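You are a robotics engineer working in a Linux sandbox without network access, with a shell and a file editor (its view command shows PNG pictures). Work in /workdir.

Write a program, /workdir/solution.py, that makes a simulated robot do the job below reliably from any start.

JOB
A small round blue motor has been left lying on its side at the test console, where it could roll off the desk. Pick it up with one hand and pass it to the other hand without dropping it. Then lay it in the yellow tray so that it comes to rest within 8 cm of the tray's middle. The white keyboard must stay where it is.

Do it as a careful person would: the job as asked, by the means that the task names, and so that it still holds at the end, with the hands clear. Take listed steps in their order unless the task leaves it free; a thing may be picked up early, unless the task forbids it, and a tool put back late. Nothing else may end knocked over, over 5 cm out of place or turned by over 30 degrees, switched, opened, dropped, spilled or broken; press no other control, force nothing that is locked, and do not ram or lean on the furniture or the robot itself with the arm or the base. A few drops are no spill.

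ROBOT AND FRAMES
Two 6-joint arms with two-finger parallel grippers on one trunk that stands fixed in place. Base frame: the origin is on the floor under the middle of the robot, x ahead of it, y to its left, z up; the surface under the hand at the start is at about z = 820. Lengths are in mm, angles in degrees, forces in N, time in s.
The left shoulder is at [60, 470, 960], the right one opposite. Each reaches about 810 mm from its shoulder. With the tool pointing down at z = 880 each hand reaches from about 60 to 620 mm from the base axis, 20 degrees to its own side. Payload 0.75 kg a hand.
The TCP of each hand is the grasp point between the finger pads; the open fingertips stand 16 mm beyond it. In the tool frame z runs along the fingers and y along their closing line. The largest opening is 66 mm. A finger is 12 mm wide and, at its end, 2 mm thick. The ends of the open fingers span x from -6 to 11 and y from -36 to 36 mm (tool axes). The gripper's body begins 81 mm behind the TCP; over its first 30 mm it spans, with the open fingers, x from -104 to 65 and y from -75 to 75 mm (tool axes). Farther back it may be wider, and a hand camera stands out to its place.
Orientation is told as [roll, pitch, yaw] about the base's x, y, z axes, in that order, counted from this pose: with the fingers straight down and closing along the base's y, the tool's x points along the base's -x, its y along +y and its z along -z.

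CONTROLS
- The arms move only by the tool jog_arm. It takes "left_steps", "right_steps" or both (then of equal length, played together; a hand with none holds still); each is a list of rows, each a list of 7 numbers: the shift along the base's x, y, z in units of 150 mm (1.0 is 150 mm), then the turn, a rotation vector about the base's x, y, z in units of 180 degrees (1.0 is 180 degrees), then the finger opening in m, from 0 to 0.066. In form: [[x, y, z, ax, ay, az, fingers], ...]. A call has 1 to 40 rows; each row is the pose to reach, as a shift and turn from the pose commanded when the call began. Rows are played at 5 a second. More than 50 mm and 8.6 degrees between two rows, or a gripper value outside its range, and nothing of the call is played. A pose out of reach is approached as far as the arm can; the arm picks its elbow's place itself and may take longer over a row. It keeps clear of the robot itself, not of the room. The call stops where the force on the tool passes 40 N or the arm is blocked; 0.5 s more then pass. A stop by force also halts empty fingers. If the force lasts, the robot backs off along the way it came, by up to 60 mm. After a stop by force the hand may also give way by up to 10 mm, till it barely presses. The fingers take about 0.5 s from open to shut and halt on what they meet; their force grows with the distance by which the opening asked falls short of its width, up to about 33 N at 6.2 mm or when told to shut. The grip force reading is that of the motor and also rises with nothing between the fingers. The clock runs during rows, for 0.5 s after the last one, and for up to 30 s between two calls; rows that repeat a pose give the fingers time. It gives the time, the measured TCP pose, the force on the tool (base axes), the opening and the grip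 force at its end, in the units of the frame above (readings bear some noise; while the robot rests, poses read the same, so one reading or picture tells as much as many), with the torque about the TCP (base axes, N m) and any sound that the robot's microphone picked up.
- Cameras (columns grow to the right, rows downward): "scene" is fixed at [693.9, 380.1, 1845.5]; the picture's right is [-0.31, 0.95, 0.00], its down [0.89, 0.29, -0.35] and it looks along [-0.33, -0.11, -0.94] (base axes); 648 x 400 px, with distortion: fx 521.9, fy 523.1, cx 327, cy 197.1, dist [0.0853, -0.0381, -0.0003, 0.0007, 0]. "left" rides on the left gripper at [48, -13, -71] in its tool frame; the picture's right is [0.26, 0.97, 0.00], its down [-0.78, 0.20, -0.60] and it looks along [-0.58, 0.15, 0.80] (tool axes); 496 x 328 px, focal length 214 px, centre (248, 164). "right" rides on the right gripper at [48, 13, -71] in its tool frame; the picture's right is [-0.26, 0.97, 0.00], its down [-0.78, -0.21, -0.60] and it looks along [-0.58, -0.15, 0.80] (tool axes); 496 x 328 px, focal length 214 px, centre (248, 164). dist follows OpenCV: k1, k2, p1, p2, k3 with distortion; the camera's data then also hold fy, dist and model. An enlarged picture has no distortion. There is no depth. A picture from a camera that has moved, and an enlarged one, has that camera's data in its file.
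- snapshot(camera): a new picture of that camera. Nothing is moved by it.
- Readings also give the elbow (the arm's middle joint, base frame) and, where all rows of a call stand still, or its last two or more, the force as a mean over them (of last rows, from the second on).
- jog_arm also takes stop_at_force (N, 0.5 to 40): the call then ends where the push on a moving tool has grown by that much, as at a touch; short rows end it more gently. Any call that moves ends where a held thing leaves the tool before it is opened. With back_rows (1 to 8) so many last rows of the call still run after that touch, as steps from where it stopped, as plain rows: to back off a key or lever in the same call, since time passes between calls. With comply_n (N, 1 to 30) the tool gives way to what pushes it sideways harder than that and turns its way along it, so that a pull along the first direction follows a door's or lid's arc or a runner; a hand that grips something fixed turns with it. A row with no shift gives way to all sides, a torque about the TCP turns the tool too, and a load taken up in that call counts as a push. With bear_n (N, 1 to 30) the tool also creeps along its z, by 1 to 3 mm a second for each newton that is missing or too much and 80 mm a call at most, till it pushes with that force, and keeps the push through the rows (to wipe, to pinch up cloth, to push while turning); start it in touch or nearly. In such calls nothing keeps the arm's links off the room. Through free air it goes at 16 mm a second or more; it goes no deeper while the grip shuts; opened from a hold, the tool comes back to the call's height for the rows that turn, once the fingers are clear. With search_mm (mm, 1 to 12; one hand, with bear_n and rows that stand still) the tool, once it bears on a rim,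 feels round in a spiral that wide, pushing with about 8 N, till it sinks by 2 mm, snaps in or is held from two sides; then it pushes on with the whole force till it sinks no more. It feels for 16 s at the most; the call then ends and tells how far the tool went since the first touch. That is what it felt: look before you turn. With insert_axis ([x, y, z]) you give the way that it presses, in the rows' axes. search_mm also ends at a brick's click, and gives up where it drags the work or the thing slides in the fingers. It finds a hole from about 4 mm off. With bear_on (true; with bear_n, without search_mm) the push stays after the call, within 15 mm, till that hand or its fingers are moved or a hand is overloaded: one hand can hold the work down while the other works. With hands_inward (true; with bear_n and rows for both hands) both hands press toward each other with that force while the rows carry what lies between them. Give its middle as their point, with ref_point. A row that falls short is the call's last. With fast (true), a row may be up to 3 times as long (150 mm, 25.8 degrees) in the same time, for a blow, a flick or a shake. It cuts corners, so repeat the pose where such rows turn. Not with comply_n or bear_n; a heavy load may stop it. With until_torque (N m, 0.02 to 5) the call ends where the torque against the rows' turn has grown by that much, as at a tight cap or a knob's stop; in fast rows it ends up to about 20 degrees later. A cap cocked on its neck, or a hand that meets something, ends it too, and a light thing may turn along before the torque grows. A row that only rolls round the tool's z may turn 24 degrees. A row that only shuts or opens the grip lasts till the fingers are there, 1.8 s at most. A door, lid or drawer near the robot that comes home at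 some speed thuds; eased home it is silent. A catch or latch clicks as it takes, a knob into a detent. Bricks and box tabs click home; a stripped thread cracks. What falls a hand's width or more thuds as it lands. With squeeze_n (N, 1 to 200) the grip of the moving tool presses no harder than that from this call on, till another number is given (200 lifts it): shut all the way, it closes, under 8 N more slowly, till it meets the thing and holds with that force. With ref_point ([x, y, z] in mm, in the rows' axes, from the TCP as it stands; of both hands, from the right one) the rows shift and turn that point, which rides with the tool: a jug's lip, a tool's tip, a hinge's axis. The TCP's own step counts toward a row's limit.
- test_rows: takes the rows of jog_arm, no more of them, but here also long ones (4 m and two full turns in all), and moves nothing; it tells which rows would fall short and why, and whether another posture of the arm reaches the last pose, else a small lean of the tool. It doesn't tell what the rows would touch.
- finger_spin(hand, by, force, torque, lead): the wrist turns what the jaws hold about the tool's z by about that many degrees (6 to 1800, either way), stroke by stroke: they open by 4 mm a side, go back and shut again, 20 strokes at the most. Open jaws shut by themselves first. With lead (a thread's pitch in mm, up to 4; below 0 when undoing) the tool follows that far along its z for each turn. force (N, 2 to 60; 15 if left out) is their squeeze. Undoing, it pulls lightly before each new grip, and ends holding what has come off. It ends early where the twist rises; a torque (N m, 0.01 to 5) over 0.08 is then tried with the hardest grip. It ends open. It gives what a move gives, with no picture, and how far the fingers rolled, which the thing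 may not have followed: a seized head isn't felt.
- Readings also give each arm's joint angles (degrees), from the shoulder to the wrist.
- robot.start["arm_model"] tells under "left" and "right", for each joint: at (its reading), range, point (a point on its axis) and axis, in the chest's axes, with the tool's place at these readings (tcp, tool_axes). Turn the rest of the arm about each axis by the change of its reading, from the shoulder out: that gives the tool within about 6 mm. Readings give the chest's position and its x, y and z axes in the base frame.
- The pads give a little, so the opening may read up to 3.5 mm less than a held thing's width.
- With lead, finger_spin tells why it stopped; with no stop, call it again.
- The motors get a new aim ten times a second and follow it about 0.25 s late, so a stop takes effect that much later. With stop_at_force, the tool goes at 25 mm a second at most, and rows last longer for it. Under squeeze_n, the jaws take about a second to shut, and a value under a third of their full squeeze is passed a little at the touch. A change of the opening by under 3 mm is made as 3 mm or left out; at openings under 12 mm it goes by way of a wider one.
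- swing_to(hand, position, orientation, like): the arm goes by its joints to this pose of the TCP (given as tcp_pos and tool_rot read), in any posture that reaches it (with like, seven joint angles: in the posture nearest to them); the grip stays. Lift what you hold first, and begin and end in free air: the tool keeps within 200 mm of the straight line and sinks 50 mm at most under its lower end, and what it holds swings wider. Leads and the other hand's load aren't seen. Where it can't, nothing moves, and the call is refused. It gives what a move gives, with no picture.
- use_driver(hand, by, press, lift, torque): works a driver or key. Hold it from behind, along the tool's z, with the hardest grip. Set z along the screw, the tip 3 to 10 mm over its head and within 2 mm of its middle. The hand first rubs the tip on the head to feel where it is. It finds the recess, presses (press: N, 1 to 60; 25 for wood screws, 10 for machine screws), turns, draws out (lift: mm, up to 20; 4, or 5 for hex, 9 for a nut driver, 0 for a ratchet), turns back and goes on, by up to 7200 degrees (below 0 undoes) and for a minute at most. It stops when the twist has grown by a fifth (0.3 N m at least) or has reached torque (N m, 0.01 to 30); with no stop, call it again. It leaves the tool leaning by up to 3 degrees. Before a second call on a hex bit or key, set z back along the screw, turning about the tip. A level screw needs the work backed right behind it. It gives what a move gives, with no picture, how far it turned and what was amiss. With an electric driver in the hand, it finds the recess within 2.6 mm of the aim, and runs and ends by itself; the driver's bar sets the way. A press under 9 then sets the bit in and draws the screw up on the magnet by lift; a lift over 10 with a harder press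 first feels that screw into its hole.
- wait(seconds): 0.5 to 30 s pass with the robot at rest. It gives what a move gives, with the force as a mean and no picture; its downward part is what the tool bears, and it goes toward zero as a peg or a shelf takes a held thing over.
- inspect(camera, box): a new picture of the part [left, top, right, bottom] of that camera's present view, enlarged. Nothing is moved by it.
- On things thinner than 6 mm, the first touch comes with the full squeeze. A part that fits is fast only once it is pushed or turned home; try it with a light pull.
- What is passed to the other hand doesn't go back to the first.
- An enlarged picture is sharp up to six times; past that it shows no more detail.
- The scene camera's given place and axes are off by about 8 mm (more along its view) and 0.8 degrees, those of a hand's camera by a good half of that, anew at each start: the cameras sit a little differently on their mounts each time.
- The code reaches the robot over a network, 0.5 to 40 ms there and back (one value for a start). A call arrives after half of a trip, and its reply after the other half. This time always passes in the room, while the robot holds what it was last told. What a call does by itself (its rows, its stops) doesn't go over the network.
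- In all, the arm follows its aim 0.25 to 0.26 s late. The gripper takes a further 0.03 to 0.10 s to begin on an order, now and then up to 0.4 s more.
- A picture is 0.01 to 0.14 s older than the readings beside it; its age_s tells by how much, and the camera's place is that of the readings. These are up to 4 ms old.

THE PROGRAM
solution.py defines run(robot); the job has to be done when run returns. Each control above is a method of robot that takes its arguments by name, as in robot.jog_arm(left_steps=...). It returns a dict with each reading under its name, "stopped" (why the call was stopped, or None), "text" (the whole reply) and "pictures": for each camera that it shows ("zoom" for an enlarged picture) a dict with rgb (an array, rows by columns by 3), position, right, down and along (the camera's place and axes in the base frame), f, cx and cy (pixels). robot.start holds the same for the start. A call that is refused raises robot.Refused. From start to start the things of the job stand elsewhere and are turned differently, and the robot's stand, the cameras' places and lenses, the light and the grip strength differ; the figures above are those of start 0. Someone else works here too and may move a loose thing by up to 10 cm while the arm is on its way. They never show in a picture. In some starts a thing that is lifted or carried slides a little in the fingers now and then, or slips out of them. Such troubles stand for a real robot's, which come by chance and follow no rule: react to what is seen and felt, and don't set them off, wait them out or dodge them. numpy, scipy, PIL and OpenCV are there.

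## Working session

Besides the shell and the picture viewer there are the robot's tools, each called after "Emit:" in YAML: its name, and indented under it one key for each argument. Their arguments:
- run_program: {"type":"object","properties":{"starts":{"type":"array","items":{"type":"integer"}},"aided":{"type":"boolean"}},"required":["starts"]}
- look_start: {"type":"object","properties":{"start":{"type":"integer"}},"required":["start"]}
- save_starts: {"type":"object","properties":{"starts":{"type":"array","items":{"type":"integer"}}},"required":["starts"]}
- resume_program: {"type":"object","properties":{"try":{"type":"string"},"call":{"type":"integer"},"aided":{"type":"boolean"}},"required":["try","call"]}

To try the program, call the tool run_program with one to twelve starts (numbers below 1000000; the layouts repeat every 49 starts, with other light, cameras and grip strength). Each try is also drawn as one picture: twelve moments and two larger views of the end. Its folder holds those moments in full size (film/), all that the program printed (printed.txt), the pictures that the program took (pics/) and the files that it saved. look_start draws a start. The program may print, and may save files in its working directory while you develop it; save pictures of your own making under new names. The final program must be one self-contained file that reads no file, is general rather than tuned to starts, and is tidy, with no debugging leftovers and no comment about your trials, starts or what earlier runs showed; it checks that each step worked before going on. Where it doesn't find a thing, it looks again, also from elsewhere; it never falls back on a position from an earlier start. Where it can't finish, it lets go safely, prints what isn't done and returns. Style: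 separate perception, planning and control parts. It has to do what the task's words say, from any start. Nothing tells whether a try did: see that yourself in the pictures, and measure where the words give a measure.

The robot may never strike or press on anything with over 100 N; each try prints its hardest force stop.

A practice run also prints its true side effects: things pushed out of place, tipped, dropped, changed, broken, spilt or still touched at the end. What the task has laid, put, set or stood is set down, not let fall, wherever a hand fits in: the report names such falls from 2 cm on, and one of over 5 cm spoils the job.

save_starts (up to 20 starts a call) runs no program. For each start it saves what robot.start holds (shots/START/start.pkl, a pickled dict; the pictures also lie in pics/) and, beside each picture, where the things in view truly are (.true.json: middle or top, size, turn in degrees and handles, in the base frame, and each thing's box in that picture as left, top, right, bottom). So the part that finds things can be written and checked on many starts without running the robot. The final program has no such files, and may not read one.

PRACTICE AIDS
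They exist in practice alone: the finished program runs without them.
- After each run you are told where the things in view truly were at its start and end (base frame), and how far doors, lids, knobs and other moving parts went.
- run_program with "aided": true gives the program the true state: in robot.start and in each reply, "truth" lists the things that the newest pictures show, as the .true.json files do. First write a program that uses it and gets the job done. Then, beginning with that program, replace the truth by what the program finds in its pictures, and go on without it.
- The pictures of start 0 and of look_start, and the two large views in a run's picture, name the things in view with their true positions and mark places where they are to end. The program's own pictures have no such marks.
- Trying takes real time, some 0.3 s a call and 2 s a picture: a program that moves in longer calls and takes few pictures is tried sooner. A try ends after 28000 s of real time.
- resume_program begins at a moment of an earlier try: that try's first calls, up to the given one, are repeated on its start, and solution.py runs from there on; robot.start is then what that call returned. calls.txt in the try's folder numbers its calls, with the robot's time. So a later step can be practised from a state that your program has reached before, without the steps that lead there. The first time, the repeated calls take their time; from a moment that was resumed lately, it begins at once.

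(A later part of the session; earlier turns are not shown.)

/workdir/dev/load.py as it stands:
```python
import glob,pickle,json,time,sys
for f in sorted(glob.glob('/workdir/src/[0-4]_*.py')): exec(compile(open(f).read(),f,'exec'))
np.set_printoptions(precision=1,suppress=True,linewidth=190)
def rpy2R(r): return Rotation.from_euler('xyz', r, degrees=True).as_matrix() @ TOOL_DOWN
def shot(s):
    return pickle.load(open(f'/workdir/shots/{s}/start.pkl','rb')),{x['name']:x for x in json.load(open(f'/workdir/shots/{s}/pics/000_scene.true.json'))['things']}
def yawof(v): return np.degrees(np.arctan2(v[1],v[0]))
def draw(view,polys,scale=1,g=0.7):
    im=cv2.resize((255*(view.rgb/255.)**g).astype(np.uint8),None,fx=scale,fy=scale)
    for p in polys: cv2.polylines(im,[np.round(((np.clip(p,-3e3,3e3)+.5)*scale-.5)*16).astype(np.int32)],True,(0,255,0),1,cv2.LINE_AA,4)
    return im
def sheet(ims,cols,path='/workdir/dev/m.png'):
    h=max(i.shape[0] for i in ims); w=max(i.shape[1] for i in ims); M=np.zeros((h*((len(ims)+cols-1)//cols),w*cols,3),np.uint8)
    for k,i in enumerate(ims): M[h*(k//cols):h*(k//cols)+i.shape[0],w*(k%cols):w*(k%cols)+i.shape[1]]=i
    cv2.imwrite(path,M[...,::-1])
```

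```bash
cd /workdir && cat src/1_perception.py
```

```text
# ======================================================================================
# Perception
# ======================================================================================

class View:
    """A picture without distortion, with the pinhole camera that took it."""

    def __init__(self, picture, shift=None):
        """A hand's camera comes with the shift to its true place; the fixed camera has none."""
        self.height_doubt, self.tilt_doubt = (3.0, 1.0) if shift is None else (25.0, 6.0)
        self.focal = np.array([picture["f"], picture.get("fy", picture["f"])])
        self.middle = np.array([picture["cx"], picture["cy"]]) - 0.5
        self.pose = Pose(np.asarray(picture["position"]) + (0.0 if shift is None else shift),
                         np.column_stack([picture["right"], picture["down"], picture["along"]]))
        rgb = np.ascontiguousarray(picture["rgb"], np.uint8)
        if "dist" in picture:
            lens = np.eye(3)
            lens[[0, 1], [0, 1]], lens[:2, 2] = self.focal, self.middle
            rgb = cv2.undistort(rgb, lens, np.asarray(picture["dist"], float))
        self.rgb = cv2.GaussianBlur(rgb.astype(np.float32), (0, 0), 0.7)
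        self.size = np.array(rgb.shape[1::-1])

    def project(self, points):
        local = self.pose.to_local(points)
        return local[..., :2] / np.maximum(local[..., 2:], 1.0) * self.focal + self.middle

    def ray(self, pixel):
        """The way to a pixel, scaled to a depth of one."""
        return self.pose.rot @ np.append((pixel - self.middle) / self.focal, 1.0)

    def at_height(self, pixel, height):
        ray = self.ray(pixel)
        return self.pose.pos + ray * (height - self.pose.pos[2]) / min(ray[2], -1e-3)

    def slid_to(self, point, height):
        """The point at a height that looks the same as another."""
        return self.at_height(self.project(point), height)

    def mm_per_pixel(self, point):
        return max(self.pose.to_local(point)[2], 1.0) / self.focal[0]

    def window(self, centre, radius):
        """The part of the picture round a ball, as inspect() takes it; None if out of view."""
        pixel = self.project(centre)
        if np.any(pixel < 0) or np.any(pixel > self.size):
            return None
        half = self.size / 2 * np.clip(2 * radius / self.mm_per_pixel(centre) / self.size[1], 1 / 6, 1)
        pixel = np.clip(pixel, half, self.size - half)
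        return [int(round(value)) for value in (*(pixel - half), *(pixel + half))]


def sample(image, pixels):
    return map_coordinates(image, [pixels[..., 1], pixels[..., 0]], order=1, mode="nearest")


def not_black(rgb):
    """Low on black plastic, higher on anything bright or coloured."""
    return np.sqrt(3 * rgb.max(axis=2) - 2 * rgb.min(axis=2))


def motor_blue(rgb):
    red, green, blue = np.moveaxis(rgb, 2, 0)
    return (blue > 1.55 * red + 7) & (blue > 1.25 * green + 3) & (green - red < 0.5 * (blue - red))


def tray_yellow(rgb):
    red, green, blue = np.moveaxis(rgb, 2, 0)
    return (green > 2.0 * blue + 14) & (green > 0.56 * red) & (green < 1.1 * red)


def keyboard_white(rgb):
    low = rgb.min(axis=2)
    return (low > 0.45 * np.percentile(low, 98)) & (low > 0.7 * rgb.max(axis=2))


def blobs(mask, gap, least):
    """The largest patches of a mask, each as a mask; parts up to a gap apart count as one."""
    mask = cv2.medianBlur(mask.astype(np.uint8), 3)
    joined = cv2.dilate(mask, np.ones((gap, gap), np.uint8))
    labels = cv2.connectedComponents(joined)[1] * mask
    areas = np.bincount(labels.ravel())[1:]
    patches = [labels == index + 1 for index in np.argsort(-areas)[:6] if areas[index] >= least]
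    return [patch for patch in patches if len(rim_of(patch)[0]) > 15]


def middle_of(blob):
    return np.argwhere(blob).mean(axis=0)[::-1]


def rim_of(blob, count=160):
    """Pixels on a patch's outline, without those where the picture ends, and their spacing."""
    rim = np.vstack(cv2.findContours(blob.astype(np.uint8), cv2.RETR_EXTERNAL, cv2.CHAIN_APPROX_NONE)[0])[:, 0]
    rim = rim[np.all((rim > 1) & (rim < np.array(blob.shape[::-1]) - 2), axis=1)]
    stride = max(1, len(rim) // count)
    return rim[::stride].astype(float), 1.1 * stride


def outside(polygons, pixels):
    """How far the outer side of each pixel lies outside the nearest polygon; negative within."""
    misses = np.array([[0.5 - cv2.pointPolygonTest(polygon, pixel, True) for pixel in pixels.tolist()]
                       for polygon in map(np.float32, polygons)])
    return misses[np.abs(misses).argmin(axis=0), np.arange(len(pixels))]


def fit_outline(outlines, blob, spread, pixel_size, noise):
    """Find the parameters, near zero within their spread, whose outlines run along a patch's rim.

    Rim pixels well inside count for little, as something may hide the thing there. Gives the
    parameters and a score from 0 to 1 for how much of the first outline the patch confirms.
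    """
    def residuals(change, width):
        miss = outside(outlines(change), rim) * pixel_size / width
        loss = np.where(miss > 0, 2 * np.sqrt(1 + miss ** 2) - 2, miss ** 2 / (1 + miss ** 2))
        return np.concatenate([np.sign(miss) * np.sqrt(loss), 3 * change / spread * noise / width])

    rim, spacing = rim_of(blob)
    change = np.zeros(len(spread))
    for width in (12 * noise, 4 * noise, 1.5 * noise):
        change = minimise(partial(residuals, width=width), change, 0.02, 15)[0]
    polygons = outlines(change)
    matched = np.sum(np.abs(outside(polygons, rim)) * pixel_size < 2 * noise) * spacing
    corners = np.round(np.clip(polygons[0], -5e3, 5e3)).astype(np.int32)
    shape = cv2.fillPoly(np.zeros(blob.shape, np.uint8), [corners], 1)
    return change, min(matched / max(cv2.arcLength(corners, True), 1), 1) * shape[blob].mean()


def motor_arcs(view, motor):
    """The near and the far half of a ring round the motor, between the edges that a camera sees."""
    towards = across(view.pose.pos - motor.centre, motor.axis)
    front = unit(towards)
    edge = np.arccos(min(MOTOR_RADIUS / np.linalg.norm(towards), 0.99))
    return [MOTOR_RADIUS * (np.outer(np.cos(angles), front) + np.outer(np.sin(angles), np.cross(motor.axis, front)))
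            for angles in (np.linspace(-edge, edge, 15), np.linspace(-edge, edge - 2 * np.pi, 21))]


def motor_outlines(view, motor):
    """The outlines of the blue can and of its face by the shaft, as its side may mirror something pale."""
    near, far = motor_arcs(view, motor)
    rear, front = motor.centre - CAN_HALF * motor.axis, motor.centre + CAN_HALF * motor.axis
    if (view.pose.pos - front) @ motor.axis < 0:
        return [view.project(np.vstack([rear + near, front + near[::-1]]))]
    return [view.project(np.vstack([end + near, front + far[::-1]])) for end in (rear, front)]


def box_outlines(view, box):
    """The outlines of a box and of its top alone, as its sides may lie in deep shade."""
    top = np.array([[-0.5, -0.5, 1], [0.5, -0.5, 1], [0.5, 0.5, 1], [-0.5, 0.5, 1]]) * box.size
    corners = view.project(box.pose.to_base(np.vstack([top, top * [0.96, 0.96, 0]])))
    return [cv2.convexHull(np.float32(corners))[:, 0], corners[:4]]


def fit_motor(view, blob, guess, yaw_doubt, tilt_doubt):
    """The motor whose outline fits a blue patch, and how well (0 to 1)."""
    side = unit(np.cross(UP, guess.axis))
    over = np.cross(guess.axis, side)

    def motor(change):
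        return replace(guess, centre=guess.centre + change[:3],
                       axis=unit(guess.axis + np.radians(change[3]) * side + np.radians(change[4]) * over))

    pixel_size = view.mm_per_pixel(guess.centre)
    change, score = fit_outline(lambda change: motor_outlines(view, motor(change)), blob,
                                np.array([40, 40, view.height_doubt, yaw_doubt, tilt_doubt]), pixel_size,
                                max(0.4, 0.7 * pixel_size))
    return motor(change), score


def cap_shows(view, motor):
    """How much blacker the picture is where the cap should be than beyond the can's other end."""
    band = motor.centre + motor_arcs(view, motor)[0][3:-3]
    reach = (CAN_HALF + CAP_END) / 2 * motor.axis
    level = not_black(view.rgb)
    return np.median(sample(level, view.project(band + reach))) - np.median(sample(level, view.project(band - reach)))


def over_desk(point):
    return 250 < point[0] < 950 and -600 < point[1] < 800


def find_lying_motor(view):
    """The motor where it lies on the desk or on something flat, or None."""
    best, best_score = None, 0.3
    for blob in blobs(motor_blue(view.rgb), 5, 30):
        centre = view.at_height(middle_of(blob), DESK_Z + 35)
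        area = blob.sum() * view.mm_per_pixel(centre) ** 2
        if not (over_desk(centre) and 500 < area < 9000):
            continue
        for yaw in (0, 60, 120):
            motor, score = fit_motor(view, blob, Motor(centre, heading(yaw)), 60, view.tilt_doubt)
            if score > best_score and DESK_Z - 20 < motor.centre[2] < DESK_Z + 90:
                best, best_score = (blob, motor), score
    if best is None:
        return None
    blob, motor = best
    both_ways = [fit_motor(view, blob, replace(motor, axis=way * motor.axis), 60, view.tilt_doubt)[0]
                 for way in (1, -1)]
    return max(both_ways, key=lambda motor: cap_shows(view, motor))


def find_motor_near(view, guess, leeway, tilt_doubt):
    """The motor close to where it is expected, or None."""
    expected = view.project(guess.centre)
    for blob in blobs(motor_blue(view.rgb), 9, 200):
        pixel_size = view.mm_per_pixel(guess.centre)
        if np.linalg.norm(middle_of(blob) - expected) * pixel_size > leeway + CAN_HALF:
            continue
        centred = view.pose.pos + view.ray(middle_of(blob)) * pixel_size * view.focal[0]
        motor, score = max((fit_motor(view, blob, replace(guess, centre=centre), 3 * tilt_doubt, tilt_doubt)
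                            for centre in (guess.centre, centred)), key=lambda fit: fit[1])
        if score > 0.35 and np.linalg.norm(motor.centre - guess.centre) < leeway:
            return motor
    return None


def fit_box(view, blob, guess):
    """The box whose outline fits a patch, and how well (0 to 1)."""
    def box(change):
        return replace(guess, pose=Pose(guess.pose.pos + change[:3], turn(change[3:], 1) @ guess.pose.rot))

    pixel_size = view.mm_per_pixel(guess.pose.pos)
    spread = np.array([80, 80, view.height_doubt, view.tilt_doubt, view.tilt_doubt, 60])
    change, score = fit_outline(lambda change: box_outlines(view, box(change)), blob, spread, pixel_size,
                                max(1.0, 0.8 * pixel_size))
    return box(change), score


def find_box(view, mask, size):
    """The box of this size that stands on the desk within a colour mask, set level; or None."""
    best, best_score = None, 0.35
    for blob in blobs(mask, 5, 300):
        centre = view.at_height(middle_of(blob), DESK_Z + size[2] / 2) * [1, 1, 0] + DESK_Z * UP
        covered = blob.sum() * view.mm_per_pixel(centre) ** 2 / (size[0] * size[1])
        if not (over_desk(centre) and 0.2 < covered < 2.0):
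            continue
        for yaw in (0, 45, 90, 135):
            box, score = fit_box(view, blob, Box(Pose(centre, turn(UP, yaw)), size))
            if score > best_score:
                best, best_score = box, score
    if best is None:
        return None
    top = view.slid_to(best.pose.to_base(size[2] * UP), DESK_Z + size[2])
    return Box(Pose(top - size[2] * UP, turn(UP, yaw_of(best.pose.rot[:, 0]))), size)


def find_tray(view):
    return find_box(view, tray_yellow(view.rgb), TRAY_SIZE)


def find_keyboard(view):
    return find_box(view, keyboard_white(view.rgb), KEYBOARD_SIZE)


def finger_edges(opening):
    """Points on the fingers' outline near the tips (tool frame), with the way along and into it."""
    rows = []
    for side in (-1, 1):
        front = np.array([8.4, side * (opening / 2 + 2.5), FINGERTIP])
        rear = np.array([-0.9, side * opening / 2, FINGERTIP])
        front_way, rear_way = np.array([0.21, side * 0.42, -1]), np.array([-0.36, side * 0.1, -1])
        for back in np.linspace(2, 36, 14):
            rows.append([front + back * front_way, front_way, [-1, 0, 0]])
            rows.append([rear + back * rear_way, rear_way, [0, side, 0]])
        rows += [[rear + [forward, 0, 0], [1, 0, 0], [0, side, 0]] for forward in np.linspace(1.4, 7.9, 8)]
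    return np.moveaxis(np.array(rows, float), 1, 0)


def camera_shift(shots):
    """How far a hand's camera truly sits from its given place (tool axes), and how sure that is.

    Each shot is a view, the tool's pose and the opening; the black fingers serve as the target.
    """
    def contrast(shot, shifts, gap):
        view, tool, opening = shot
        points, along, inward = finger_edges(opening)
        pixels = view.project(tool.to_base(points))
        normals = (view.project(tool.to_base(points + 0.1 * along)) - pixels)[:, ::-1] * [1, -1]
        inner = np.sum((view.project(tool.to_base(points + 0.1 * inward)) - pixels) * normals, axis=1)
        normals *= (-gap * np.sign(inner) / np.linalg.norm(normals, axis=1))[:, None]
        pixels = view.project(tool.to_base(points - shifts[:, None]))
        level = not_black(view.rgb)
        return np.tanh((sample(level, pixels + normals) - sample(level, pixels - normals)) / 3).mean(axis=1)

    best = np.zeros(3)
    for span, step, gap in ((18, 2, 3), (2.5, 0.5, 1.5), (0.5, 0.25, 1.5)):
        shifts = best + np.array(list(itertools.product(np.arange(-span, span + step / 2, step), repeat=3)))
        scores = np.mean([contrast(shot, shifts, gap) for shot in shots], axis=0)
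        best = shifts[scores.argmax()]
    return best, scores.max()
```

```bash
cd /workdir && cat src/2_planning.py
```

```text
# ======================================================================================
# Planning
# ======================================================================================

GRIP_POINT = np.array([2.5, 0.0, 0.0])     # the middle of the finger pads, in the tool frame
GRIP_SPOT = 18.0                           # each hand grips about so far from the middle of the body
BODY_MIDDLE = -2.0                         # along the motor's axis, from the can's middle
STANDOFF = 45.0                            # from where a hand closes in on the motor
CARRY = 62.0                               # how high the motor is lifted
PASS_HEIGHT = 105.0                        # of the motor's axis over the desk as it is passed
LET_GO = 54.0                              # the opening that frees the motor


def lack(value, enough):
    """By how much a value falls short."""
    return np.maximum(enough - value, 0)


class ArmModel:
    """An arm's kinematics, with the elbow up and the wrist unflipped."""

    UPPER_ARM = np.array([59.55, 0.0, 300.0])
    FOREARM = 300.0
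    HAND = 199.7
    SPAN = 588.0                           # shoulder to wrist; beyond it, friction reads as a collision
    LOW = np.array([-100.0, -45.0, -90.0, -160.0, 14.0, -165.0])
    HIGH = np.array([100.0, 67.0, 150.0, 160.0, 118.0, 165.0])

    def __init__(self, shoulder):
        self.shoulder = np.asarray(shoulder, float)
        self.side = np.sign(self.shoulder[1])

    def pose(self, joints):
        swing = turn(UP, -self.side * joints[0])
        elbow = self.shoulder + swing @ turn(LEFTWARD, joints[1]) @ self.UPPER_ARM
        forearm = swing @ turn(LEFTWARD, joints[1] + joints[2])
        tool = (forearm @ turn(UP, -self.side * joints[3]) @ turn(LEFTWARD, joints[4])
                @ turn(UP, -self.side * joints[5]))
        return Pose(elbow + self.FOREARM * forearm[:, 2] + self.HAND * tool[:, 2], tool)

    def wrist(self, pose):
        return pose.backed(self.HAND).pos - self.shoulder

    def joints(self, pose):
        """The joint angles for a pose; a pose too far away gives a straight elbow."""
        wrist = self.wrist(pose)
        span, upper = np.linalg.norm(wrist), np.linalg.norm(self.UPPER_ARM)
        crank = np.degrees(np.arctan2(self.UPPER_ARM[0], self.UPPER_ARM[2]))
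        slope, rise, bend = np.degrees(np.arccos(np.clip([
            wrist[2] / span,
            (upper ** 2 + span ** 2 - self.FOREARM ** 2) / (2 * upper * span),
            (span ** 2 - upper ** 2 - self.FOREARM ** 2) / (2 * upper * self.FOREARM)], -1, 1)))
        swing, shoulder, elbow = yaw_of(wrist), slope - rise - crank, bend + crank
        rest = (turn(UP, swing) @ turn(LEFTWARD, shoulder + elbow)).T @ pose.rot
        return np.array([-self.side * swing, shoulder, elbow, -self.side * yaw_of(rest[:, 2]),
                         np.degrees(np.arccos(np.clip(rest[2, 2], -1, 1))),
                         -self.side * yaw_of([-rest[2, 0], rest[2, 1]])])

    def room(self, pose):
        """How far a pose keeps within each limit of the arm, in about degrees."""
        joints = self.joints(pose)
        stretch = (self.SPAN - np.linalg.norm(self.wrist(pose))) / 1.5
        return np.append(np.minimum(joints - self.LOW, self.HIGH - joints), stretch)

    def reaches(self, *poses):
        return all(self.room(pose).min() >= 0 for pose in poses)

    def strain(self, pose):
        """Residuals that grow as the arm nears its limits."""
        room = self.room(pose)
        return lack(room, 12) / 3.5 + 2 * lack(room, 3)

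    def within_reach(self, pose, extra=-7.0):
        """The pose, drawn toward the shoulder if it would stretch the arm by more than a little extra."""
        wrist = self.wrist(pose)
        return pose.shifted(-lack(self.SPAN + extra, np.linalg.norm(wrist)) * unit(wrist))

    def lifted(self, pose, height):
        return self.within_reach(pose.shifted(height * UP))

    def outward(self, point):
        return unit(across(point - self.shoulder, UP))

    def sag(self, joints, loaded):
        """By how much the soft joints yield to the arm's weight and that of the motor."""
        upper = (turn(LEFTWARD, joints[1]) @ self.UPPER_ARM)[0]
        fore = self.FOREARM * np.sin(np.radians(joints[1] + joints[2]))
        hand = self.HAND * self.pose(joints).rot[:, 2] @ heading(-self.side * joints[0])
        shoulder = 3.67 * upper + 2.57 * fore + 0.33 * hand + 0.5 * loaded * (upper + fore + hand)
        return np.array([0, shoulder, fore + 0.6 * hand + 0.4 * loaded * (fore + hand), 0, 0, 0]) / 1000


def finger_points(opening):
    """Points along the edges of both fingers, in the tool frame."""
    back = np.arange(0.0, 70.0, 4.0)
    return np.vstack([np.column_stack([x, side * (opening / 2 + thickness), FINGERTIP - back])
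                      for side in (-1, 1)
                      for x in (-0.9 - 0.36 * back, 8.4 + np.maximum(0.21 * back, 0.8 * back - 30))
                      for thickness in (0.1 * back, np.minimum(2.5 + 0.42 * back, 24))])


BODY_POINTS = np.array(
    [[x, y, z] for x in (-25, 25) for y in np.linspace(-75, 75, 13) for z in (-81, -111)]
    + [[x, y, z] for x, z in ((55, -65), (60, -72), (66, -80), (42, -75)) for y in np.linspace(-24, 24, 5)]
    + [[x, y, z] for x in np.linspace(-104, -40, 5) for y in (-25, 0, 25) for z in (-81, -140)]
    + [[x, y, -200] for x in (-40, 40) for y in (-40, 40)], float)


def hand_points(opening):
    return np.vstack([finger_points(opening), BODY_POINTS])


def motor_points(motor):
    """Points on the motor's surface, in the frame in which it is given."""
    spoke = unit(np.cross(motor.axis, np.eye(3)[np.abs(motor.axis).argmin()]))
    ring = np.array([turn(motor.axis, angle) @ spoke for angle in range(0, 360, 15)])
    rings = ((-TERMINAL_END, 14), (-CAP_END, MOTOR_RADIUS), (0, MOTOR_RADIUS), (CAN_HALF, MOTOR_RADIUS),
             (SHAFT_END - 12, 3), (SHAFT_END, 3))
    return np.vstack([motor.centre + along * motor.axis + radius * ring for along, radius in rings])


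@dataclass(frozen=True)
class Desk:
    """The desk top with the things that a hand must keep clear of."""

    tray: Box
    keyboard: Box | None
    height: float = DESK_Z

    def shifted(self, shift):
        return Desk(self.tray.shifted(shift), self.keyboard and self.keyboard.shifted(shift),
                    self.height + shift[2])

    def level_at(self, point):
        """The height of what a thing would lie on there."""
        if self.tray.covers(point):
            return self.height + TRAY_FLOOR
        return self.height + (KEYBOARD_SIZE[2] if self.keyboard and self.keyboard.covers(point) else 0)

    def wall_gap(self, points):
        """The least distance from some points to the tray's walls."""
        local = self.tray.pose.to_local(points)
        beyond = np.abs(local[:, :2]) - (TRAY_SIZE[:2] - TRAY_WALL) / 2
        sideways = np.abs(beyond.max(axis=1)) - TRAY_WALL / 2
        over = local[:, 2] - TRAY_SIZE[2]
        return np.min(np.hypot(lack(0, sideways), lack(0, over)) - lack(np.maximum(sideways, over), 0))

    def gap(self, points):
        """The least distance from some points to the desk and what stands on it."""
        solids = [Box(self.tray.pose, np.append(TRAY_SIZE[:2], TRAY_FLOOR)), self.keyboard]
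        return min(points[:, 2].min() - self.height, self.wall_gap(points),
                   *(solid.distance(points).min() for solid in solids if solid))


@dataclass(frozen=True)
class Grasp:
    """How a hand holds the motor near one of its ends."""

    end: int                               # the hand leaves free the shaft's end (1) or the cap's (-1)
    camera: int                            # its camera is on the free side (1) or the other (-1)
    lean: float                            # of the tool, away from the free end
    spin: float = 0.0                      # about the motor's axis, from its top
    depth: float = 2.0                     # of the grip point beyond that axis
    opening: float = OPEN
    spot: float = GRIP_SPOT

    def pose(self, motor):
        free = self.end * motor.axis
        inward = turn(free, self.spin) @ unit(across(-motor.top, free))
        cos, sin = np.cos(np.radians(self.lean)), np.sin(np.radians(self.lean))
        x, z = self.camera * (cos * free - sin * inward), cos * inward + sin * free
        rot = np.column_stack([x, np.cross(z, x), z])
        grip = motor.centre + BODY_MIDDLE * motor.axis - self.spot * free + self.depth * inward
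        return Pose(grip - rot @ GRIP_POINT, rot)


def free_end(held):
    """Which end of a held motor (tool frame) stands out of the hand."""
    return 1 if held.centre @ held.axis + BODY_MIDDLE > GRIP_POINT @ held.axis else -1


def holding_pose(held, motor, spin):
    """The tool pose that brings a held motor (tool frame) to a place, with the hand so far round it."""
    def frame(axis, inward):
        return np.column_stack([axis, inward, np.cross(axis, inward)])

    inward = turn(motor.axis, spin) @ unit(across(-UP, motor.axis))
    rot = frame(motor.axis, inward) @ frame(held.axis, unit(across(UP, held.axis))).T
    return Pose(motor.centre - rot @ held.centre, rot)


def sighting_pose(model, grasp, motor):
    """Where the hand's camera sees all of the motor, turned as for the grasp."""
    rot = grasp.pose(motor).rot
    return model.within_reach(Pose(motor.centre - rot @ [-8.0, 0.0, 105.0], rot))


def plan_pick(model, motor, desk, to_pass_on, rough=False, ends=(1, -1)):
    """A grasp for the lying motor and its cost, or None. One to pass on leaves the taker room."""
    camera, best_lean = (1, 20) if to_pass_on else (-1, 30)

    def gaps(grasp):
        pose = grasp.pose(motor)
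        fingers = min(desk.gap(pose.backed(back).to_base(finger_points(grasp.opening))) for back in (0, 25))
        return fingers, desk.gap(pose.to_base(BODY_POINTS))

    def residuals(values, end):
        grasp = Grasp(end, camera, *values)
        fingers, body = gaps(grasp)
        return np.array([(grasp.lean - best_lean) / 6, grasp.spin / 12, (2 - grasp.depth) / 2.5,
                         (OPEN - grasp.opening) / 6, 0.6 * lack(fingers, 5), 2 * lack(fingers, 2),
                         lack(body, 25) / 6, lack(body, 10), *model.strain(grasp.pose(motor))])

    plans = []
    for end, spin in itertools.product(ends, (-20, 20)):
        values, cost = minimise(partial(residuals, end=end), [best_lean, spin, 0, 62], 0.25, 25,
                                ([-5, -40, -8, 52], [45, 40, 2, OPEN]))
        grasp = Grasp(end, camera, *values)
        fingers, body = gaps(grasp)
        if model.room(grasp.pose(motor)).min() > (-20 if rough else -4) and fingers > (-4 if rough else -1) and body > 5:
            plans.append((grasp, cost))
    return min(plans, key=lambda plan: plan[1], default=None)


def plan_lay(model, held, desk):
    """The tool pose that lays the held motor in the tray, near its middle, and its cost; or None."""
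    tray, floor = desk.tray.pose, desk.height + TRAY_FLOOR
    body, fingers = motor_points(held), finger_points(LET_GO)
    points = np.vstack([body, fingers, BODY_POINTS])

    def pose_for(values):
        x, y, yaw, spin, pitch = values
        axis = unit(heading(yaw) + np.tan(np.radians(pitch)) * UP)
        pose = holding_pose(held, Motor(tray.to_base([x, y, 0]) - MIDDLE * axis, axis), spin)
        return pose.shifted((floor - pose.to_base(body)[:, 2].min()) * UP)

    def gaps(pose):
        return (min(desk.wall_gap(model.lifted(pose, height).to_base(points)) for height in (0, 12, 24)),
                pose.to_base(fingers)[:, 2].min() - floor)

    def residuals(values):
        x, y, yaw, spin, pitch = values
        pose = pose_for(values)
        walls, tips = gaps(pose)
        room_to_roll = np.sin(np.radians(yaw - yaw_of(tray.rot[:, 0])))
        return np.array([x / 16, y / 16, lack(60, np.hypot(x, y)), room_to_roll, spin / 8, pitch / 3,
                         lack(walls, 20) / 3.5, lack(walls, 9), lack(tips, 2) / 2, *model.strain(pose)])

    ahead = yaw_of(free_end(held) * model.outward(tray.pos))
    plans = [minimise(residuals, [0, 0, ahead + skew, 0, 0], 0.25, 25,
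                      ([-70, -70, -720, -25, -14], [70, 70, 720, 25, 14])) for skew in (-40, 0, 40)]
    values, cost = min(plans, key=lambda plan: plan[1])
    pose = pose_for(values)
    return (pose, cost) if model.reaches(pose) and gaps(pose)[0] > 3 else None


def plan_taker_grasp(model, end, desk):
    """The grasp with which an arm can best lay the motor in the tray, or None; far trays need more lean."""
    def cost(grasp):
        motor = Motor(np.zeros(3), heading(0))
        plan = plan_lay(model, motor.to_local(grasp.pose(motor)), desk)
        return plan[1] + ((grasp.lean - 30) / 10) ** 2 if plan else np.inf

    best, least = None, np.inf
    for grasp in (Grasp(end, -1, lean, depth=depth) for lean, depth in ((30, 2), (38, 0), (46, -2), (54, -2))):
        now = cost(grasp)
        if now > least:
            break
        if now < least:
            best, least = grasp, now
    return best


def plan_pass(giver, taker, held, grasp, desk):
    """Where the giver offers the motor, low over the tray or near it, and the taker's grasp there.

    The taker comes from the motor's side, so that one of its fingers lies flat on the foot.
    """
    end = free_end(held)

    def meeting(values):
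        x, y, height, skew, giver_spin, taker_spin = values
        place = Motor(np.array([x, y, desk.height + height]), end * heading(180 + giver.side * skew))
        offer = holding_pose(held, place, end * giver.side * giver_spin)
        take = replace(grasp, spin=giver.side * taker_spin)
        return offer, take, take.pose(held.to_base(offer))

    def residuals(values):
        x, y, height, skew, giver_spin, taker_spin = values
        offer, _, taking = meeting(values)
        ways = [unit(across(pose.rot[:, 2], offer.rot @ held.axis)) for pose in (offer, taking)]
        apart = np.degrees(np.arccos(ways[0] @ ways[1]))
        gap = min(desk.gap(pose.to_base(hand_points(OPEN))) for pose in (offer, taking))
        return np.array([*([x, y] - desk.tray.pose.pos[:2]) / 25, (height - PASS_HEIGHT) / 5, (skew - 30) / 12,
                         (giver_spin - apart / 2) / 8, (taker_spin - 90) / 2, lack(apart, 86), lack(gap, 35) / 4,
                         *giver.strain(offer), *taker.strain(taking),
                         *giver.strain(offer.backed(90)), *taker.strain(taking.backed(100))])

    offer, take, taking = meeting(minimise(residuals, [500, 0, PASS_HEIGHT, 30, 45, 90], 0.25, 25)[0])
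    return (offer, take) if giver.reaches(offer) and taker.reaches(taking) else None


def plan_take(giver_pose, motor, grasp):
    """The taker's grasp, as near the motor's middle as the giver's fingers allow; or None."""
    giver = cKDTree(giver_pose.to_base(np.vstack([hand_points(2 * MOTOR_RADIUS), finger_points(LET_GO)])))

    def gap(spot):
        pose = replace(grasp, spot=spot).pose(motor)
        return giver.query(np.vstack([pose.backed(back).to_base(hand_points(opening)) for back, opening in
                                      ((0, 2 * MOTOR_RADIUS), (0, 54), (0, OPEN), (20, OPEN))]))[0].min()

    spot = min(range(10, 25), key=lambda spot: (spot - 10) ** 2 / 50 + (lack(gap(spot), 17) / 3) ** 2)
    return replace(grasp, spot=spot) if gap(spot) > 5 else None


def plan_look(model, target, distance):
    """A pose from which the hand's camera sees a point from about so far, over its fingertips."""
    def pose_for(values):
        tilt, far = values
        rot = turn(UP, yaw_of(model.outward(target))) @ turn(LEFTWARD, -tilt) @ TOOL_DOWN
        return Pose(target - rot @ ([48, 0, -71] + far * unit([-0.3, 0, 0.95])), rot)

    def residuals(values):
        return np.array([(values[0] - 25) / 10, (values[1] - distance) / 20, *model.strain(pose_for(values))])

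    return model.within_reach(pose_for(minimise(residuals, [25, distance], 0.25, 20)[0]))


def plan_route(model, start, goal, points, desk):
    """Postures along a way between two postures that arches over the things on the desk."""
    shares = np.linspace(0, 1, 25)
    direct = [model.pose(start + share * (goal - start)) for share in shares]
    if desk is None:
        return [model.joints(pose) for pose in direct]
    wanted = min(30, *(desk.gap(pose.to_base(points)) - 3 for pose in (direct[0], direct[-1])))
    for arch in (0, 20, 40, 70, 110):
        poses = [model.lifted(pose, arch * np.sin(np.pi * share)) for pose, share in zip(direct, shares)]
        if min(desk.gap(pose.to_base(points)) for pose in poses) >= wanted:
            return [model.joints(pose) for pose in poses]
    raise Trouble("there is no clear way for the hand")
```

```bash
cd /workdir && cat src/3_control.py
```

```text
# ======================================================================================
# Control
# ======================================================================================

BRISK, GENTLE = 30.0, 10.0                 # top speeds, in mm a row
MOST_ROWS = 40


class Rig:
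    """The robot with its newest readings and its fixed camera."""

    def __init__(self, robot):
        self.robot = robot
        self.readings = robot.start

    def call(self, control, **arguments):
        try:
            return getattr(self.robot, control)(**arguments)
        except self.robot.Refused as refusal:
            raise Trouble(f"{control} was refused: {refusal}") from refusal

    def act(self, control, **arguments):
        self.readings = self.call(control, **arguments)

    def picture(self, camera, window=None):
        if window is None:
            return self.call("snapshot", camera=camera)["pictures"][camera]
        return self.call("inspect", camera=camera, box=window)["pictures"]["zoom"]

    def look(self, window=None):
        return View(self.picture("scene", window))


class Friction:
    """Where the soft joints come to rest against their command, learnt from each move.

    Each rests at a bias, give or take a band: it stays short on the side that it came from.
    """

    BAND = np.array([0.18, 1.15, 0.42, 0.22, 0.25, 0.2])

    def __init__(self):
        self.bias, self.band = np.zeros(6), self.BAND.copy()
        self.doubt = np.array([np.diag([0.2, 0.25 * band]) ** 2 for band in self.BAND])

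    def offset(self, pull):
        """Posture less command, where each joint is pulled along one way (1), the other (-1) or not (0)."""
        return self.bias - self.band * pull

    def unsettle(self, amount):
        self.doubt[:, 0, 0] += amount ** 2

    def learn(self, offset, pull, noise):
        """A Kalman update for each joint that was pulled along."""
        surprise = offset - self.offset(pull)
        for joint in np.flatnonzero(np.abs(pull) == 1):
            weights = np.array([1, -pull[joint]])
            shared = self.doubt[joint] @ weights
            gain = shared / (weights @ shared + noise ** 2)
            self.doubt[joint] += np.diag([0.04, 0.03]) ** 2 - np.outer(gain, shared)
            self.bias[joint] += gain[0] * surprise[joint]
            self.band[joint] += gain[1] * surprise[joint]
        self.band = np.clip(self.band, 0.5 * self.BAND, 1.5 * self.BAND)


class Arm:
    """One arm with its gripper and camera."""

    def __init__(self, rig, name):
        self.rig, self.name = rig, name
        start = rig.readings
        self.model = ArmModel(np.add(start["chest position"], start["arm_model"][name]["point"][1]))
        self.friction = Friction()
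        self.held = None                   # the motor in the tool frame, while this hand has it
        self.drift = np.zeros(3)           # where this arm reckons things to be, less the fixed camera
        self.opening = OPEN
        self.command = self.command_for(self.joints, 0)
        self.finger_shots = []
        self.camera_shift = np.zeros(3)
        self.calibrate(start["pictures"][name])

    def reading(self, what):
        return self.rig.readings[f"{self.name}_{what}"]

    @property
    def pose(self):
        rot = Rotation.from_euler("xyz", self.reading("tool_rot"), degrees=True).as_matrix() @ TOOL_DOWN
        return Pose(np.array(self.reading("tcp_pos")), rot)

    @property
    def joints(self):
        return self.model.joints(self.pose)

    @property
    def width(self):
        return self.reading("gripper_width")

    def points(self):
        """Points on the hand and on what it holds, in the tool frame."""
        return np.vstack([hand_points(OPEN)] + ([motor_points(self.held)] if self.held else []))

    # ---- seeing ----

    def calibrate(self, picture):
        """Refine the camera's place with one more picture of the wide open fingers."""
        if len(self.finger_shots) < 3 and self.width > OPEN - 7:
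            self.finger_shots.append((View(picture), self.pose, self.width))
            shift, score = camera_shift(self.finger_shots)
            if score > 0.45:
                self.camera_shift = shift

    def look(self):
        picture = self.rig.picture(self.name)
        self.calibrate(picture)
        return View(picture, self.pose.rot @ self.camera_shift)

    def sight(self, expected, leeway, tilt_doubt):
        """The motor as this hand's camera sees it near an expected place."""
        motor = find_motor_near(self.look(), expected, leeway, tilt_doubt)
        if motor is None:
            raise Trouble(f"the {self.name} hand does not see the motor where it should be")
        return motor

    def carried(self):
        """Where the held motor is; it is measured anew, since it may slide in the fingers."""
        motor = find_motor_near(self.look(), self.held.to_base(self.pose), 40, 3)
        if motor is not None:
            self.held = motor.to_local(self.pose)
        return self.held.to_base(self.pose)

    # ---- moving ----

    def sag(self, joints):
        return self.model.sag(joints, self.held is not None)

    def command_for(self, joints, pull):
        return joints - self.sag(joints) - self.friction.offset(pull)

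    def play(self, commands):
        """Send joint commands as rows; False if the call was cut short."""
        origin = self.model.pose(self.command)
        rows = [[*((pose.pos - origin.pos) / 150).tolist(), *(turn_between(origin.rot, pose.rot) / 180).tolist(),
                 self.opening / 1000] for pose in map(self.model.pose, commands)]
        self.rig.act("jog_arm", **{f"{self.name}_steps": rows})
        stopped = self.rig.readings["stopped"]
        self.command = self.command_for(self.joints, 0) if stopped else commands[-1]
        if stopped:
            self.friction.unsettle(self.friction.band)
        if self.held and self.width < 1.5 * MOTOR_RADIUS:
            self.held = None
            raise Trouble(f"the motor slipped out of the {self.name} hand")
        return not stopped

    def timed(self, way, speed):
        """Postures for successive rows along a way, easing in and out, and slower when stretched."""
        poses = [self.model.pose(joints) for joints in way]
        lengths = [max(np.linalg.norm(b.pos - a.pos), 5 * np.linalg.norm(turn_between(a.rot, b.rot)), 9 * elbow)
                   for a, b, elbow in zip(poses, poses[1:], np.abs(np.diff(way[:, 2])))]
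        marks = np.cumsum([0, *lengths])
        shares = np.linspace(0, 1, int(np.ceil(1.5 * marks[-1] / speed)) + 2)[1:]
        reached = marks[-1] * shares ** 2 * (3 - 2 * shares)
        return np.column_stack([np.interp(reached, marks, angles) for angles in way.T])

    def follow(self, way, speed):
        """Go through a list of postures, then ease the joints where they are; False if stopped."""
        start = last = self.joints
        commands, pull = [], np.zeros(6)
        for joints in self.timed(np.array([start, *way]), speed):
            pull, last = np.clip(pull + (joints - last) / 0.08, -1, 1), joints
            commands.append(self.command_for(joints, pull))
        rows = commands + 2 * commands[-1:] + [self.command_for(last, 0)]
        if not all(self.play(rows[first:first + MOST_ROWS]) for first in range(0, len(rows), MOST_ROWS)):
            return False
        self.friction.unsettle(0.005 * np.linalg.norm(last - start))
        self.friction.learn(self.joints - self.sag(self.joints) - commands[-1], pull, 0.01 * speed)
        return True

    def line_to(self, goal):
        return [self.model.joints(self.model.within_reach(self.pose.towards(goal, share), 6))
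                for share in np.linspace(0, 1, 9)[1:]]

    def miss(self, goal):
        """How far the tool is from a pose; two degrees count as a millimetre."""
        return max(np.linalg.norm(goal.pos - self.pose.pos), np.linalg.norm(turn_between(self.pose.rot, goal.rot)) / 2)

    def move(self, goal, speed=GENTLE, tolerance=2.0):
        """Go straight to a pose, and correct what the arm falls short by."""
        stops = 0
        for _ in range(4):
            if self.miss(goal) <= tolerance or stops == 2:
                break
            stops += not self.follow(self.line_to(goal), speed / (1 + stops))
        if self.miss(goal) > tolerance + 8:
            raise Trouble(f"the {self.name} hand did not get to its place")

    def travel(self, goal, desk, tolerance=6.0):
        """Go to a far pose, over the things on the desk."""
        desk = desk and desk.shifted(self.drift)
        for speed in (BRISK, BRISK / 2, GENTLE):
            if self.follow(plan_route(self.model, self.joints, self.model.joints(goal), self.points(), desk), speed):
                return self.move(goal, tolerance=tolerance)
        raise Trouble(f"the {self.name} arm is blocked")

    def touch_down(self, goal):
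        """Lower the hand to about a pose, in steps, until it stays behind because it bears on something."""
        step = 3.0
        self.move(goal.shifted(14 * UP), tolerance=2.5)
        postures = [self.model.joints(self.model.within_reach(self.pose.shifted(-depth * UP), 6))
                    for depth in np.arange(0, 42, step)]
        pull = np.clip((postures[-1] - postures[0]) / 0.5, -1, 1)
        behind = 0.0
        for number, joints in enumerate(postures[1:]):
            height = self.pose.pos[2]
            if not self.play([self.command_for(joints, pull)]):
                return
            behind = max(behind + 0.8 * step - (height - self.pose.pos[2]), 0) if number else 0.0
            if behind > 4:
                self.play([self.command_for(self.joints, 0)])
                return
        raise Trouble("the motor does not come to bear on anything")

    # ---- gripping ----

    def set_fingers(self, *openings):
        for opening in openings:
            self.opening = float(opening)
            self.play([self.command])

    def grasp(self, motor):
        """Close on the motor, gently at first, and check that it is between the fingers."""
        self.set_fingers(2 * MOTOR_RADIUS + 7, 2 * MOTOR_RADIUS - 1, 0)
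        if not 2 * MOTOR_RADIUS - 5 < self.width < 2 * MOTOR_RADIUS + 9:
            self.set_fingers(OPEN)
            raise Trouble(f"the {self.name} hand did not get hold of the motor")
        self.held = motor.to_local(self.pose)
        self.friction.unsettle(0.2 * self.friction.band)

    def release(self):
        self.held = None
        self.set_fingers(self.width - 2, self.width + 4, max(LET_GO, self.width + 9))
        self.friction.unsettle(0.2 * self.friction.band)
```

```bash
cd /workdir && cat src/4_job.py dev/tail.py dev/pics.py
```

```text
# ======================================================================================
# The job
# ======================================================================================

GOAL_RADIUS = 80.0                         # how near to the tray's middle the motor has to rest
CLEAR_HEIGHT = 1040.0                      # of a hand that is clear of everything on the desk
MOST_TROUBLES = 6


class Job:
    """Takes the next step that the state of things calls for, until the motor lies in the tray."""

    def __init__(self, robot):
        self.rig = Rig(robot)
        self.arms = [Arm(self.rig, name) for name in ("left", "right")]
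        self.desk = None                   # as the fixed camera has it
        self.taker = None                  # the arm that the motor has been passed to
        self.laid = False

    def other(self, arm):
        return self.arms[arm is self.arms[0]]

    def holder(self):
        return next((arm for arm in self.arms if arm.held), None)

    def perform(self):
        troubles = 0
        while troubles < MOST_TROUBLES:
            try:
                if self.advance():
                    return True
            except Trouble as trouble:
                troubles += 1
                print(f"Trouble: {trouble}.")
        return False

    def advance(self):
        """Take one step; True when the job is seen to be done."""
        holder = self.holder()
        if holder is None:
            self.clear_hands()
            motor = self.survey()
            if self.laid:
                self.laid = False
                if self.rests_in_tray(motor):
                    return True
                raise Trouble("the motor does not rest near the tray's middle")
            self.pick_up(motor)
        elif holder is self.taker:
            self.lay_down(holder)
        else:
            self.pass_over(holder, self.other(holder))
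        return False

    # ---- looking ----

    def views(self, first):
        """Pictures of the desk: from the fixed camera, then by the free hands from several places."""
        yield first
        free = [arm for arm in self.arms if not arm.held]
        for arm in free:
            self.park(arm)
        yield self.rig.look()
        for arm in free:
            for x, y in ((600, 250), (520, 0), (720, 120), (620, 480)):
                arm.travel(plan_look(arm.model, np.array([x, arm.model.side * y, DESK_Z]), 420), self.desk, 20)
                yield arm.look()
            self.park(arm)

    def search(self, find, name, first):
        for view in self.views(first):
            found = find(view)
            if found is not None:
                return view, found
        raise Trouble(f"the {name} is nowhere to be seen")

    def survey(self):
        """Find the tray, the keyboard and the lying motor."""
        scene = self.rig.look()
        self.desk = Desk(self.search(find_tray, "tray", scene)[1], find_keyboard(scene))
        view, motor = self.search(find_lying_motor, "motor", scene)
        return replace(motor, centre=view.slid_to(motor.centre, self.desk.level_at(motor.centre) + MOTOR_RADIUS))

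    def rests_in_tray(self, motor):
        """Whether the motor lies in the tray, near enough to its middle, and stays there."""
        self.rig.act("wait", seconds=2)
        later = self.survey()
        offset = np.linalg.norm(self.desk.tray.pose.to_local(later.middle())[:2])
        print(f"The motor lies {offset:.0f} mm from the tray's middle.")
        return offset < GOAL_RADIUS - 5 and np.linalg.norm(later.centre - motor.centre) < 4

    def line_up_with_tray(self, arm):
        """See tray and carried motor in the same picture, which tells how this arm drifts against it."""
        carried = arm.carried()
        scene, expected = self.rig.look(), carried.shifted(-arm.drift)
        self.desk = replace(self.desk, tray=find_tray(scene) or self.desk.tray)
        view = self.rig.look(scene.window(expected.centre, 90))
        motor = find_motor_near(view, expected, 45, 1)
        if motor is not None:
            arm.drift = carried.centre - view.slid_to(motor.centre, expected.centre[2])

    # ---- moving the hands out of the way ----

    def park(self, arm):
        spot = np.array([330.0, arm.model.side * 400, CLEAR_HEIGHT + 20])
        arm.travel(Pose(spot, TOOL_DOWN), self.desk, 25)

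    def clear_hands(self):
        for arm in self.arms:
            if arm.pose.pos[2] < DESK_Z + 130:
                arm.move(arm.model.within_reach(arm.pose.backed(STANDOFF)), tolerance=8)
            if arm.opening != OPEN:
                arm.set_fingers(OPEN)
            if arm.pose.pos[2] < CLEAR_HEIGHT - 25:
                arm.move(arm.model.lifted(arm.pose, CLEAR_HEIGHT - arm.pose.pos[2]), BRISK, 15)
            if self.desk:
                self.park(arm)

    # ---- the three steps ----

    def close_in(self, arm, grasp, motor, distance):
        """Bring the hand to so far from a grasp, steering by its camera; gives the motor as last seen."""
        def goal():
            return arm.model.within_reach(grasp.pose(motor).backed(distance), -7 if distance else 6)

        for _ in range(4):
            arm.move(goal(), tolerance=2.5 + distance / 15)
            motor = arm.sight(motor, 30, 1)
            if arm.miss(goal()) < 3 + distance / 8:
                break
        if arm.miss(goal()) > 7 + distance / 5:
            raise Trouble(f"the {arm.name} hand cannot line up with the motor")
        return motor

    def pick_up(self, rough):
        """Take the motor with the hand that is to lay it, or else with one that can pass it on."""
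        plans = [(arm, plan_pick(arm.model, rough, self.desk, arm is not self.taker, True)) for arm in self.arms]
        plans = [(arm is not self.taker, plan[1], plan[0], arm) for arm, plan in plans if plan]
        if not plans:
            raise Trouble("neither hand can get at the motor")
        to_pass_on, _, grasp, arm = min(plans, key=lambda plan: plan[:2])
        arm.travel(sighting_pose(arm.model, grasp, rough), self.desk, 12)
        motor = arm.sight(rough, 55, 3)
        arm.drift = motor.centre - rough.centre
        plan = plan_pick(arm.model, motor, self.desk.shifted(arm.drift), to_pass_on, ends=[grasp.end])
        if plan is None:
            raise Trouble("the hand cannot get at the motor")
        grasp = plan[0]
        motor = self.close_in(arm, grasp, motor, STANDOFF)
        arm.set_fingers(grasp.opening)
        motor = self.close_in(arm, grasp, motor, 0)
        arm.drift = motor.centre - rough.centre
        arm.grasp(motor)
        arm.move(arm.model.lifted(arm.pose, CARRY), tolerance=10)

    def pass_over(self, giver, taker):
        self.taker = None
        giver.carried()
        grasp = plan_taker_grasp(taker.model, -free_end(giver.held), self.desk)
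        plan = grasp and plan_pass(giver.model, taker.model, giver.held, grasp, self.desk.shifted(giver.drift))
        if not plan:
            raise Trouble("there is no place to pass the motor")
        offer, grasp = plan
        giver.travel(offer, self.desk, 10)
        motor = giver.carried()
        taker.travel(grasp.pose(motor).backed(100), self.desk, 12)
        motor = self.close_in(taker, grasp, taker.sight(motor, 50, 3), STANDOFF + 10)
        offset = motor.centre - giver.carried().centre
        grasp = plan_take(giver.pose.shifted(offset), motor, grasp)
        if grasp is None:
            raise Trouble("there is no room on the motor for the second hand")
        motor = self.close_in(taker, grasp, motor, 0)
        taker.drift = giver.drift + motor.centre - giver.held.to_base(giver.pose).centre
        taker.grasp(motor)
        giver.release()
        self.taker = taker
        giver.move(giver.model.within_reach(giver.pose.backed(90)), 2 * GENTLE, 12)

    def lay_down(self, arm):
        self.park(self.other(arm))
        arm.carried()
        for attempt in range(5):
            plan = plan_lay(arm.model, arm.held, self.desk.shifted(arm.drift))
            if plan is None:
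                raise Trouble("the hand cannot reach into the tray")
            hover = arm.model.lifted(plan[0], CARRY if attempt == 0 else 45)
            if attempt > 1 and arm.miss(hover) < 6:
                break
            arm.travel(hover, self.desk, 4)
            self.line_up_with_tray(arm)
        arm.touch_down(plan[0])
        arm.release()
        self.laid = True


def run(robot):
    Job(robot).perform()


# ---------------- development logging ----------------
import pickle, time, traceback
LOG = []
def _f(v): return np.array2string(np.asarray(v, float), precision=1, suppress_small=True, separator=',').replace(' ', '')
def note(*a):
    LOG.append(('note', ' '.join(map(str, a)))); _out.write(' '.join(map(str, a)) + '\n'); _out.flush()
class _Spy:
    def __init__(s, r): s.r = r; s.start = r.start; s.Refused = r.Refused; s.n = 0; s.k = 0; s.truth = r.start.get('truth')
    def __getattr__(s, name):
        def call(**kw):
            s.n += 1; rep = getattr(s.r, name)(**kw)
            if rep.get('truth'): s.truth = rep['truth']
            d = {k: v for k, v in rep.items() if k != 'pictures'}
            pics = {k: {**p, 'rgb': cv2.imencode('.png', np.ascontiguousarray(p['rgb']))[1]} for k, p in (rep.get('pictures') or {}).items()}
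            LOG.append((name, kw, d, pics))
            if name == 'jog_arm':
                h = 'left' if 'left_steps' in kw else 'right'
                note(f"  #{s.n} t{rep['time']} {h[0]} n{len(kw[h+'_steps'])} {_f(rep[h+'_tcp_pos'])} {_f(rep[h+'_tool_rot'])} F{_f(rep[h+'_ft_force'])} w{rep[h+'_gripper_width']} g{rep[h+'_grasp_force']} el{rep[h+'_joint angles'][3]}", rep['stopped'] or '')
                if rep['stopped']: print('STOP', s.n, rep['stopped'][:150])
            elif pics:
                tr = {t['name']: t for t in rep.get('truth') or []}
                note(f"  #{s.n} pic {name[0]} {kw['camera']}", *(f"{k[:5]} {_f(tr[k]['centre'])} y{tr[k].get('yaw')} t{tr[k].get('tilt')}" for k in ('small motor', 'hold tray') if k in tr))
            return rep
        return call
def _show(v):
    if isinstance(v, Motor): return f"M({_f(v.centre)} yaw{yaw_of(v.axis):.1f} tilt{np.degrees(np.arcsin(v.axis[2])):.1f})"
    if isinstance(v, Box): return f"B({_f(v.pose.pos)} yaw{yaw_of(v.pose.rot[:,0]):.1f} up{_f(v.pose.rot[:2,2]*57.3)})"
    if isinstance(v, Desk): return 'D' + _show(v.tray)
    if isinstance(v, Pose): return f"P({_f(v.pos)} z{_f(v.rot[:,2]*10)})"
    if isinstance(v, Grasp): return f"G(e{v.end} a{v.lean:.0f} s{v.spin:.0f} d{v.depth:.1f} w{v.opening:.0f} sp{v.spot})"
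    if isinstance(v, Arm): return v.name
    if isinstance(v, View): return 'view'
    if isinstance(v, tuple): return '(' + ' '.join(map(_show, v)) + ')'
    if isinstance(v, np.ndarray): return _f(v)
    return f'{v:.2f}' if isinstance(v, float) else str(v)
def _wrap(fn, name, before=False):
    def w(*a, **k):
        if before: note(name, *(_show(x) for x in a if not isinstance(x, Job)))
        r = fn(*a, **k)
        if not before: note(' ', name, '->', _show(r)); LOG.append(('result', name, _show(r)))
        return r
    return w
for _n in ('find_motor_near', 'find_lying_motor', 'find_tray', 'find_keyboard', 'camera_shift', 'plan_pick', 'plan_taker_grasp', 'plan_pass', 'plan_take', 'plan_lay'):
    globals()[_n] = _wrap(globals()[_n], _n)
for _n in ('pick_up', 'pass_over', 'lay_down', 'survey', 'clear_hands', 'close_in'): setattr(Job, _n, _wrap(getattr(Job, _n), _n.upper(), True))
for _n in ('travel', 'touch_down', 'grasp', 'release'): setattr(Arm, _n, _wrap(getattr(Arm, _n), ' ' + _n, True))
_carried, _line, _follow = Arm.carried, Job.line_up_with_tray, Arm.follow
def _c(a): r = _carried(a); note('  held', _show(a.held), 'drift', _f(a.drift)); return r
def _l(j, a): _line(j, a); note('  lined', _show(j.desk.shifted(a.drift)), 'drift', _f(a.drift))
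def _fo(a, way, speed):
    r = _follow(a, way, speed); g = a.model.pose(way[-1])
    note('     err', _f(a.pose.pos - g.pos), 'dq', np.round(a.joints - way[-1], 2), 'bias', np.round(a.friction.bias[1:3], 2), 'band', np.round(a.friction.band[1:3], 2), 'v', speed); return r
Arm.carried, Job.line_up_with_tray, Arm.follow = _c, _l, _fo
_run, _print = run, print
def print(*a): note('PRINT', *a); _print(*a)
def run(robot):
    global _out
    _out = open('notes.txt', 'w')
    try: _run(_Spy(robot))
    except Exception: print(traceback.format_exc()[-900:])
    finally: pickle.dump(LOG, open('log.pkl', 'wb'))
# usage: pics.py rundir cols call...   (draws logged pictures with the fit that followed)
exec(open('/workdir/dev/load.py').read())
def load(run):
    L=pickle.load(open(f'/workdir/runs/{run}/log.pkl','rb')); C={}; n=0; last=None
    for e in L:
        if e[0] in('note','result'): continue
        n+=1
        if 'left_tcp_pos' in e[2]: last=e[2]
        pics={k:{**p,'rgb':cv2.imdecode(p['rgb'],1)} for k,p in e[3].items()}
        C[n]=dict(name=e[0],kw=e[1],rep=e[2],pic=next(iter(pics.values()),None),state=last)
    return C
if __name__=='__main__' and len(sys.argv)>3:
    C=load(sys.argv[1]); ims=[]
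    for n in map(int,sys.argv[3:]):
        im=(255*(C[n]['pic']['rgb']/255.)**0.7).astype(np.uint8); cv2.putText(im,str(n),(4,16),0,0.55,(255,0,255),2); ims.append(im)
    sheet(ims,int(sys.argv[2]))
```

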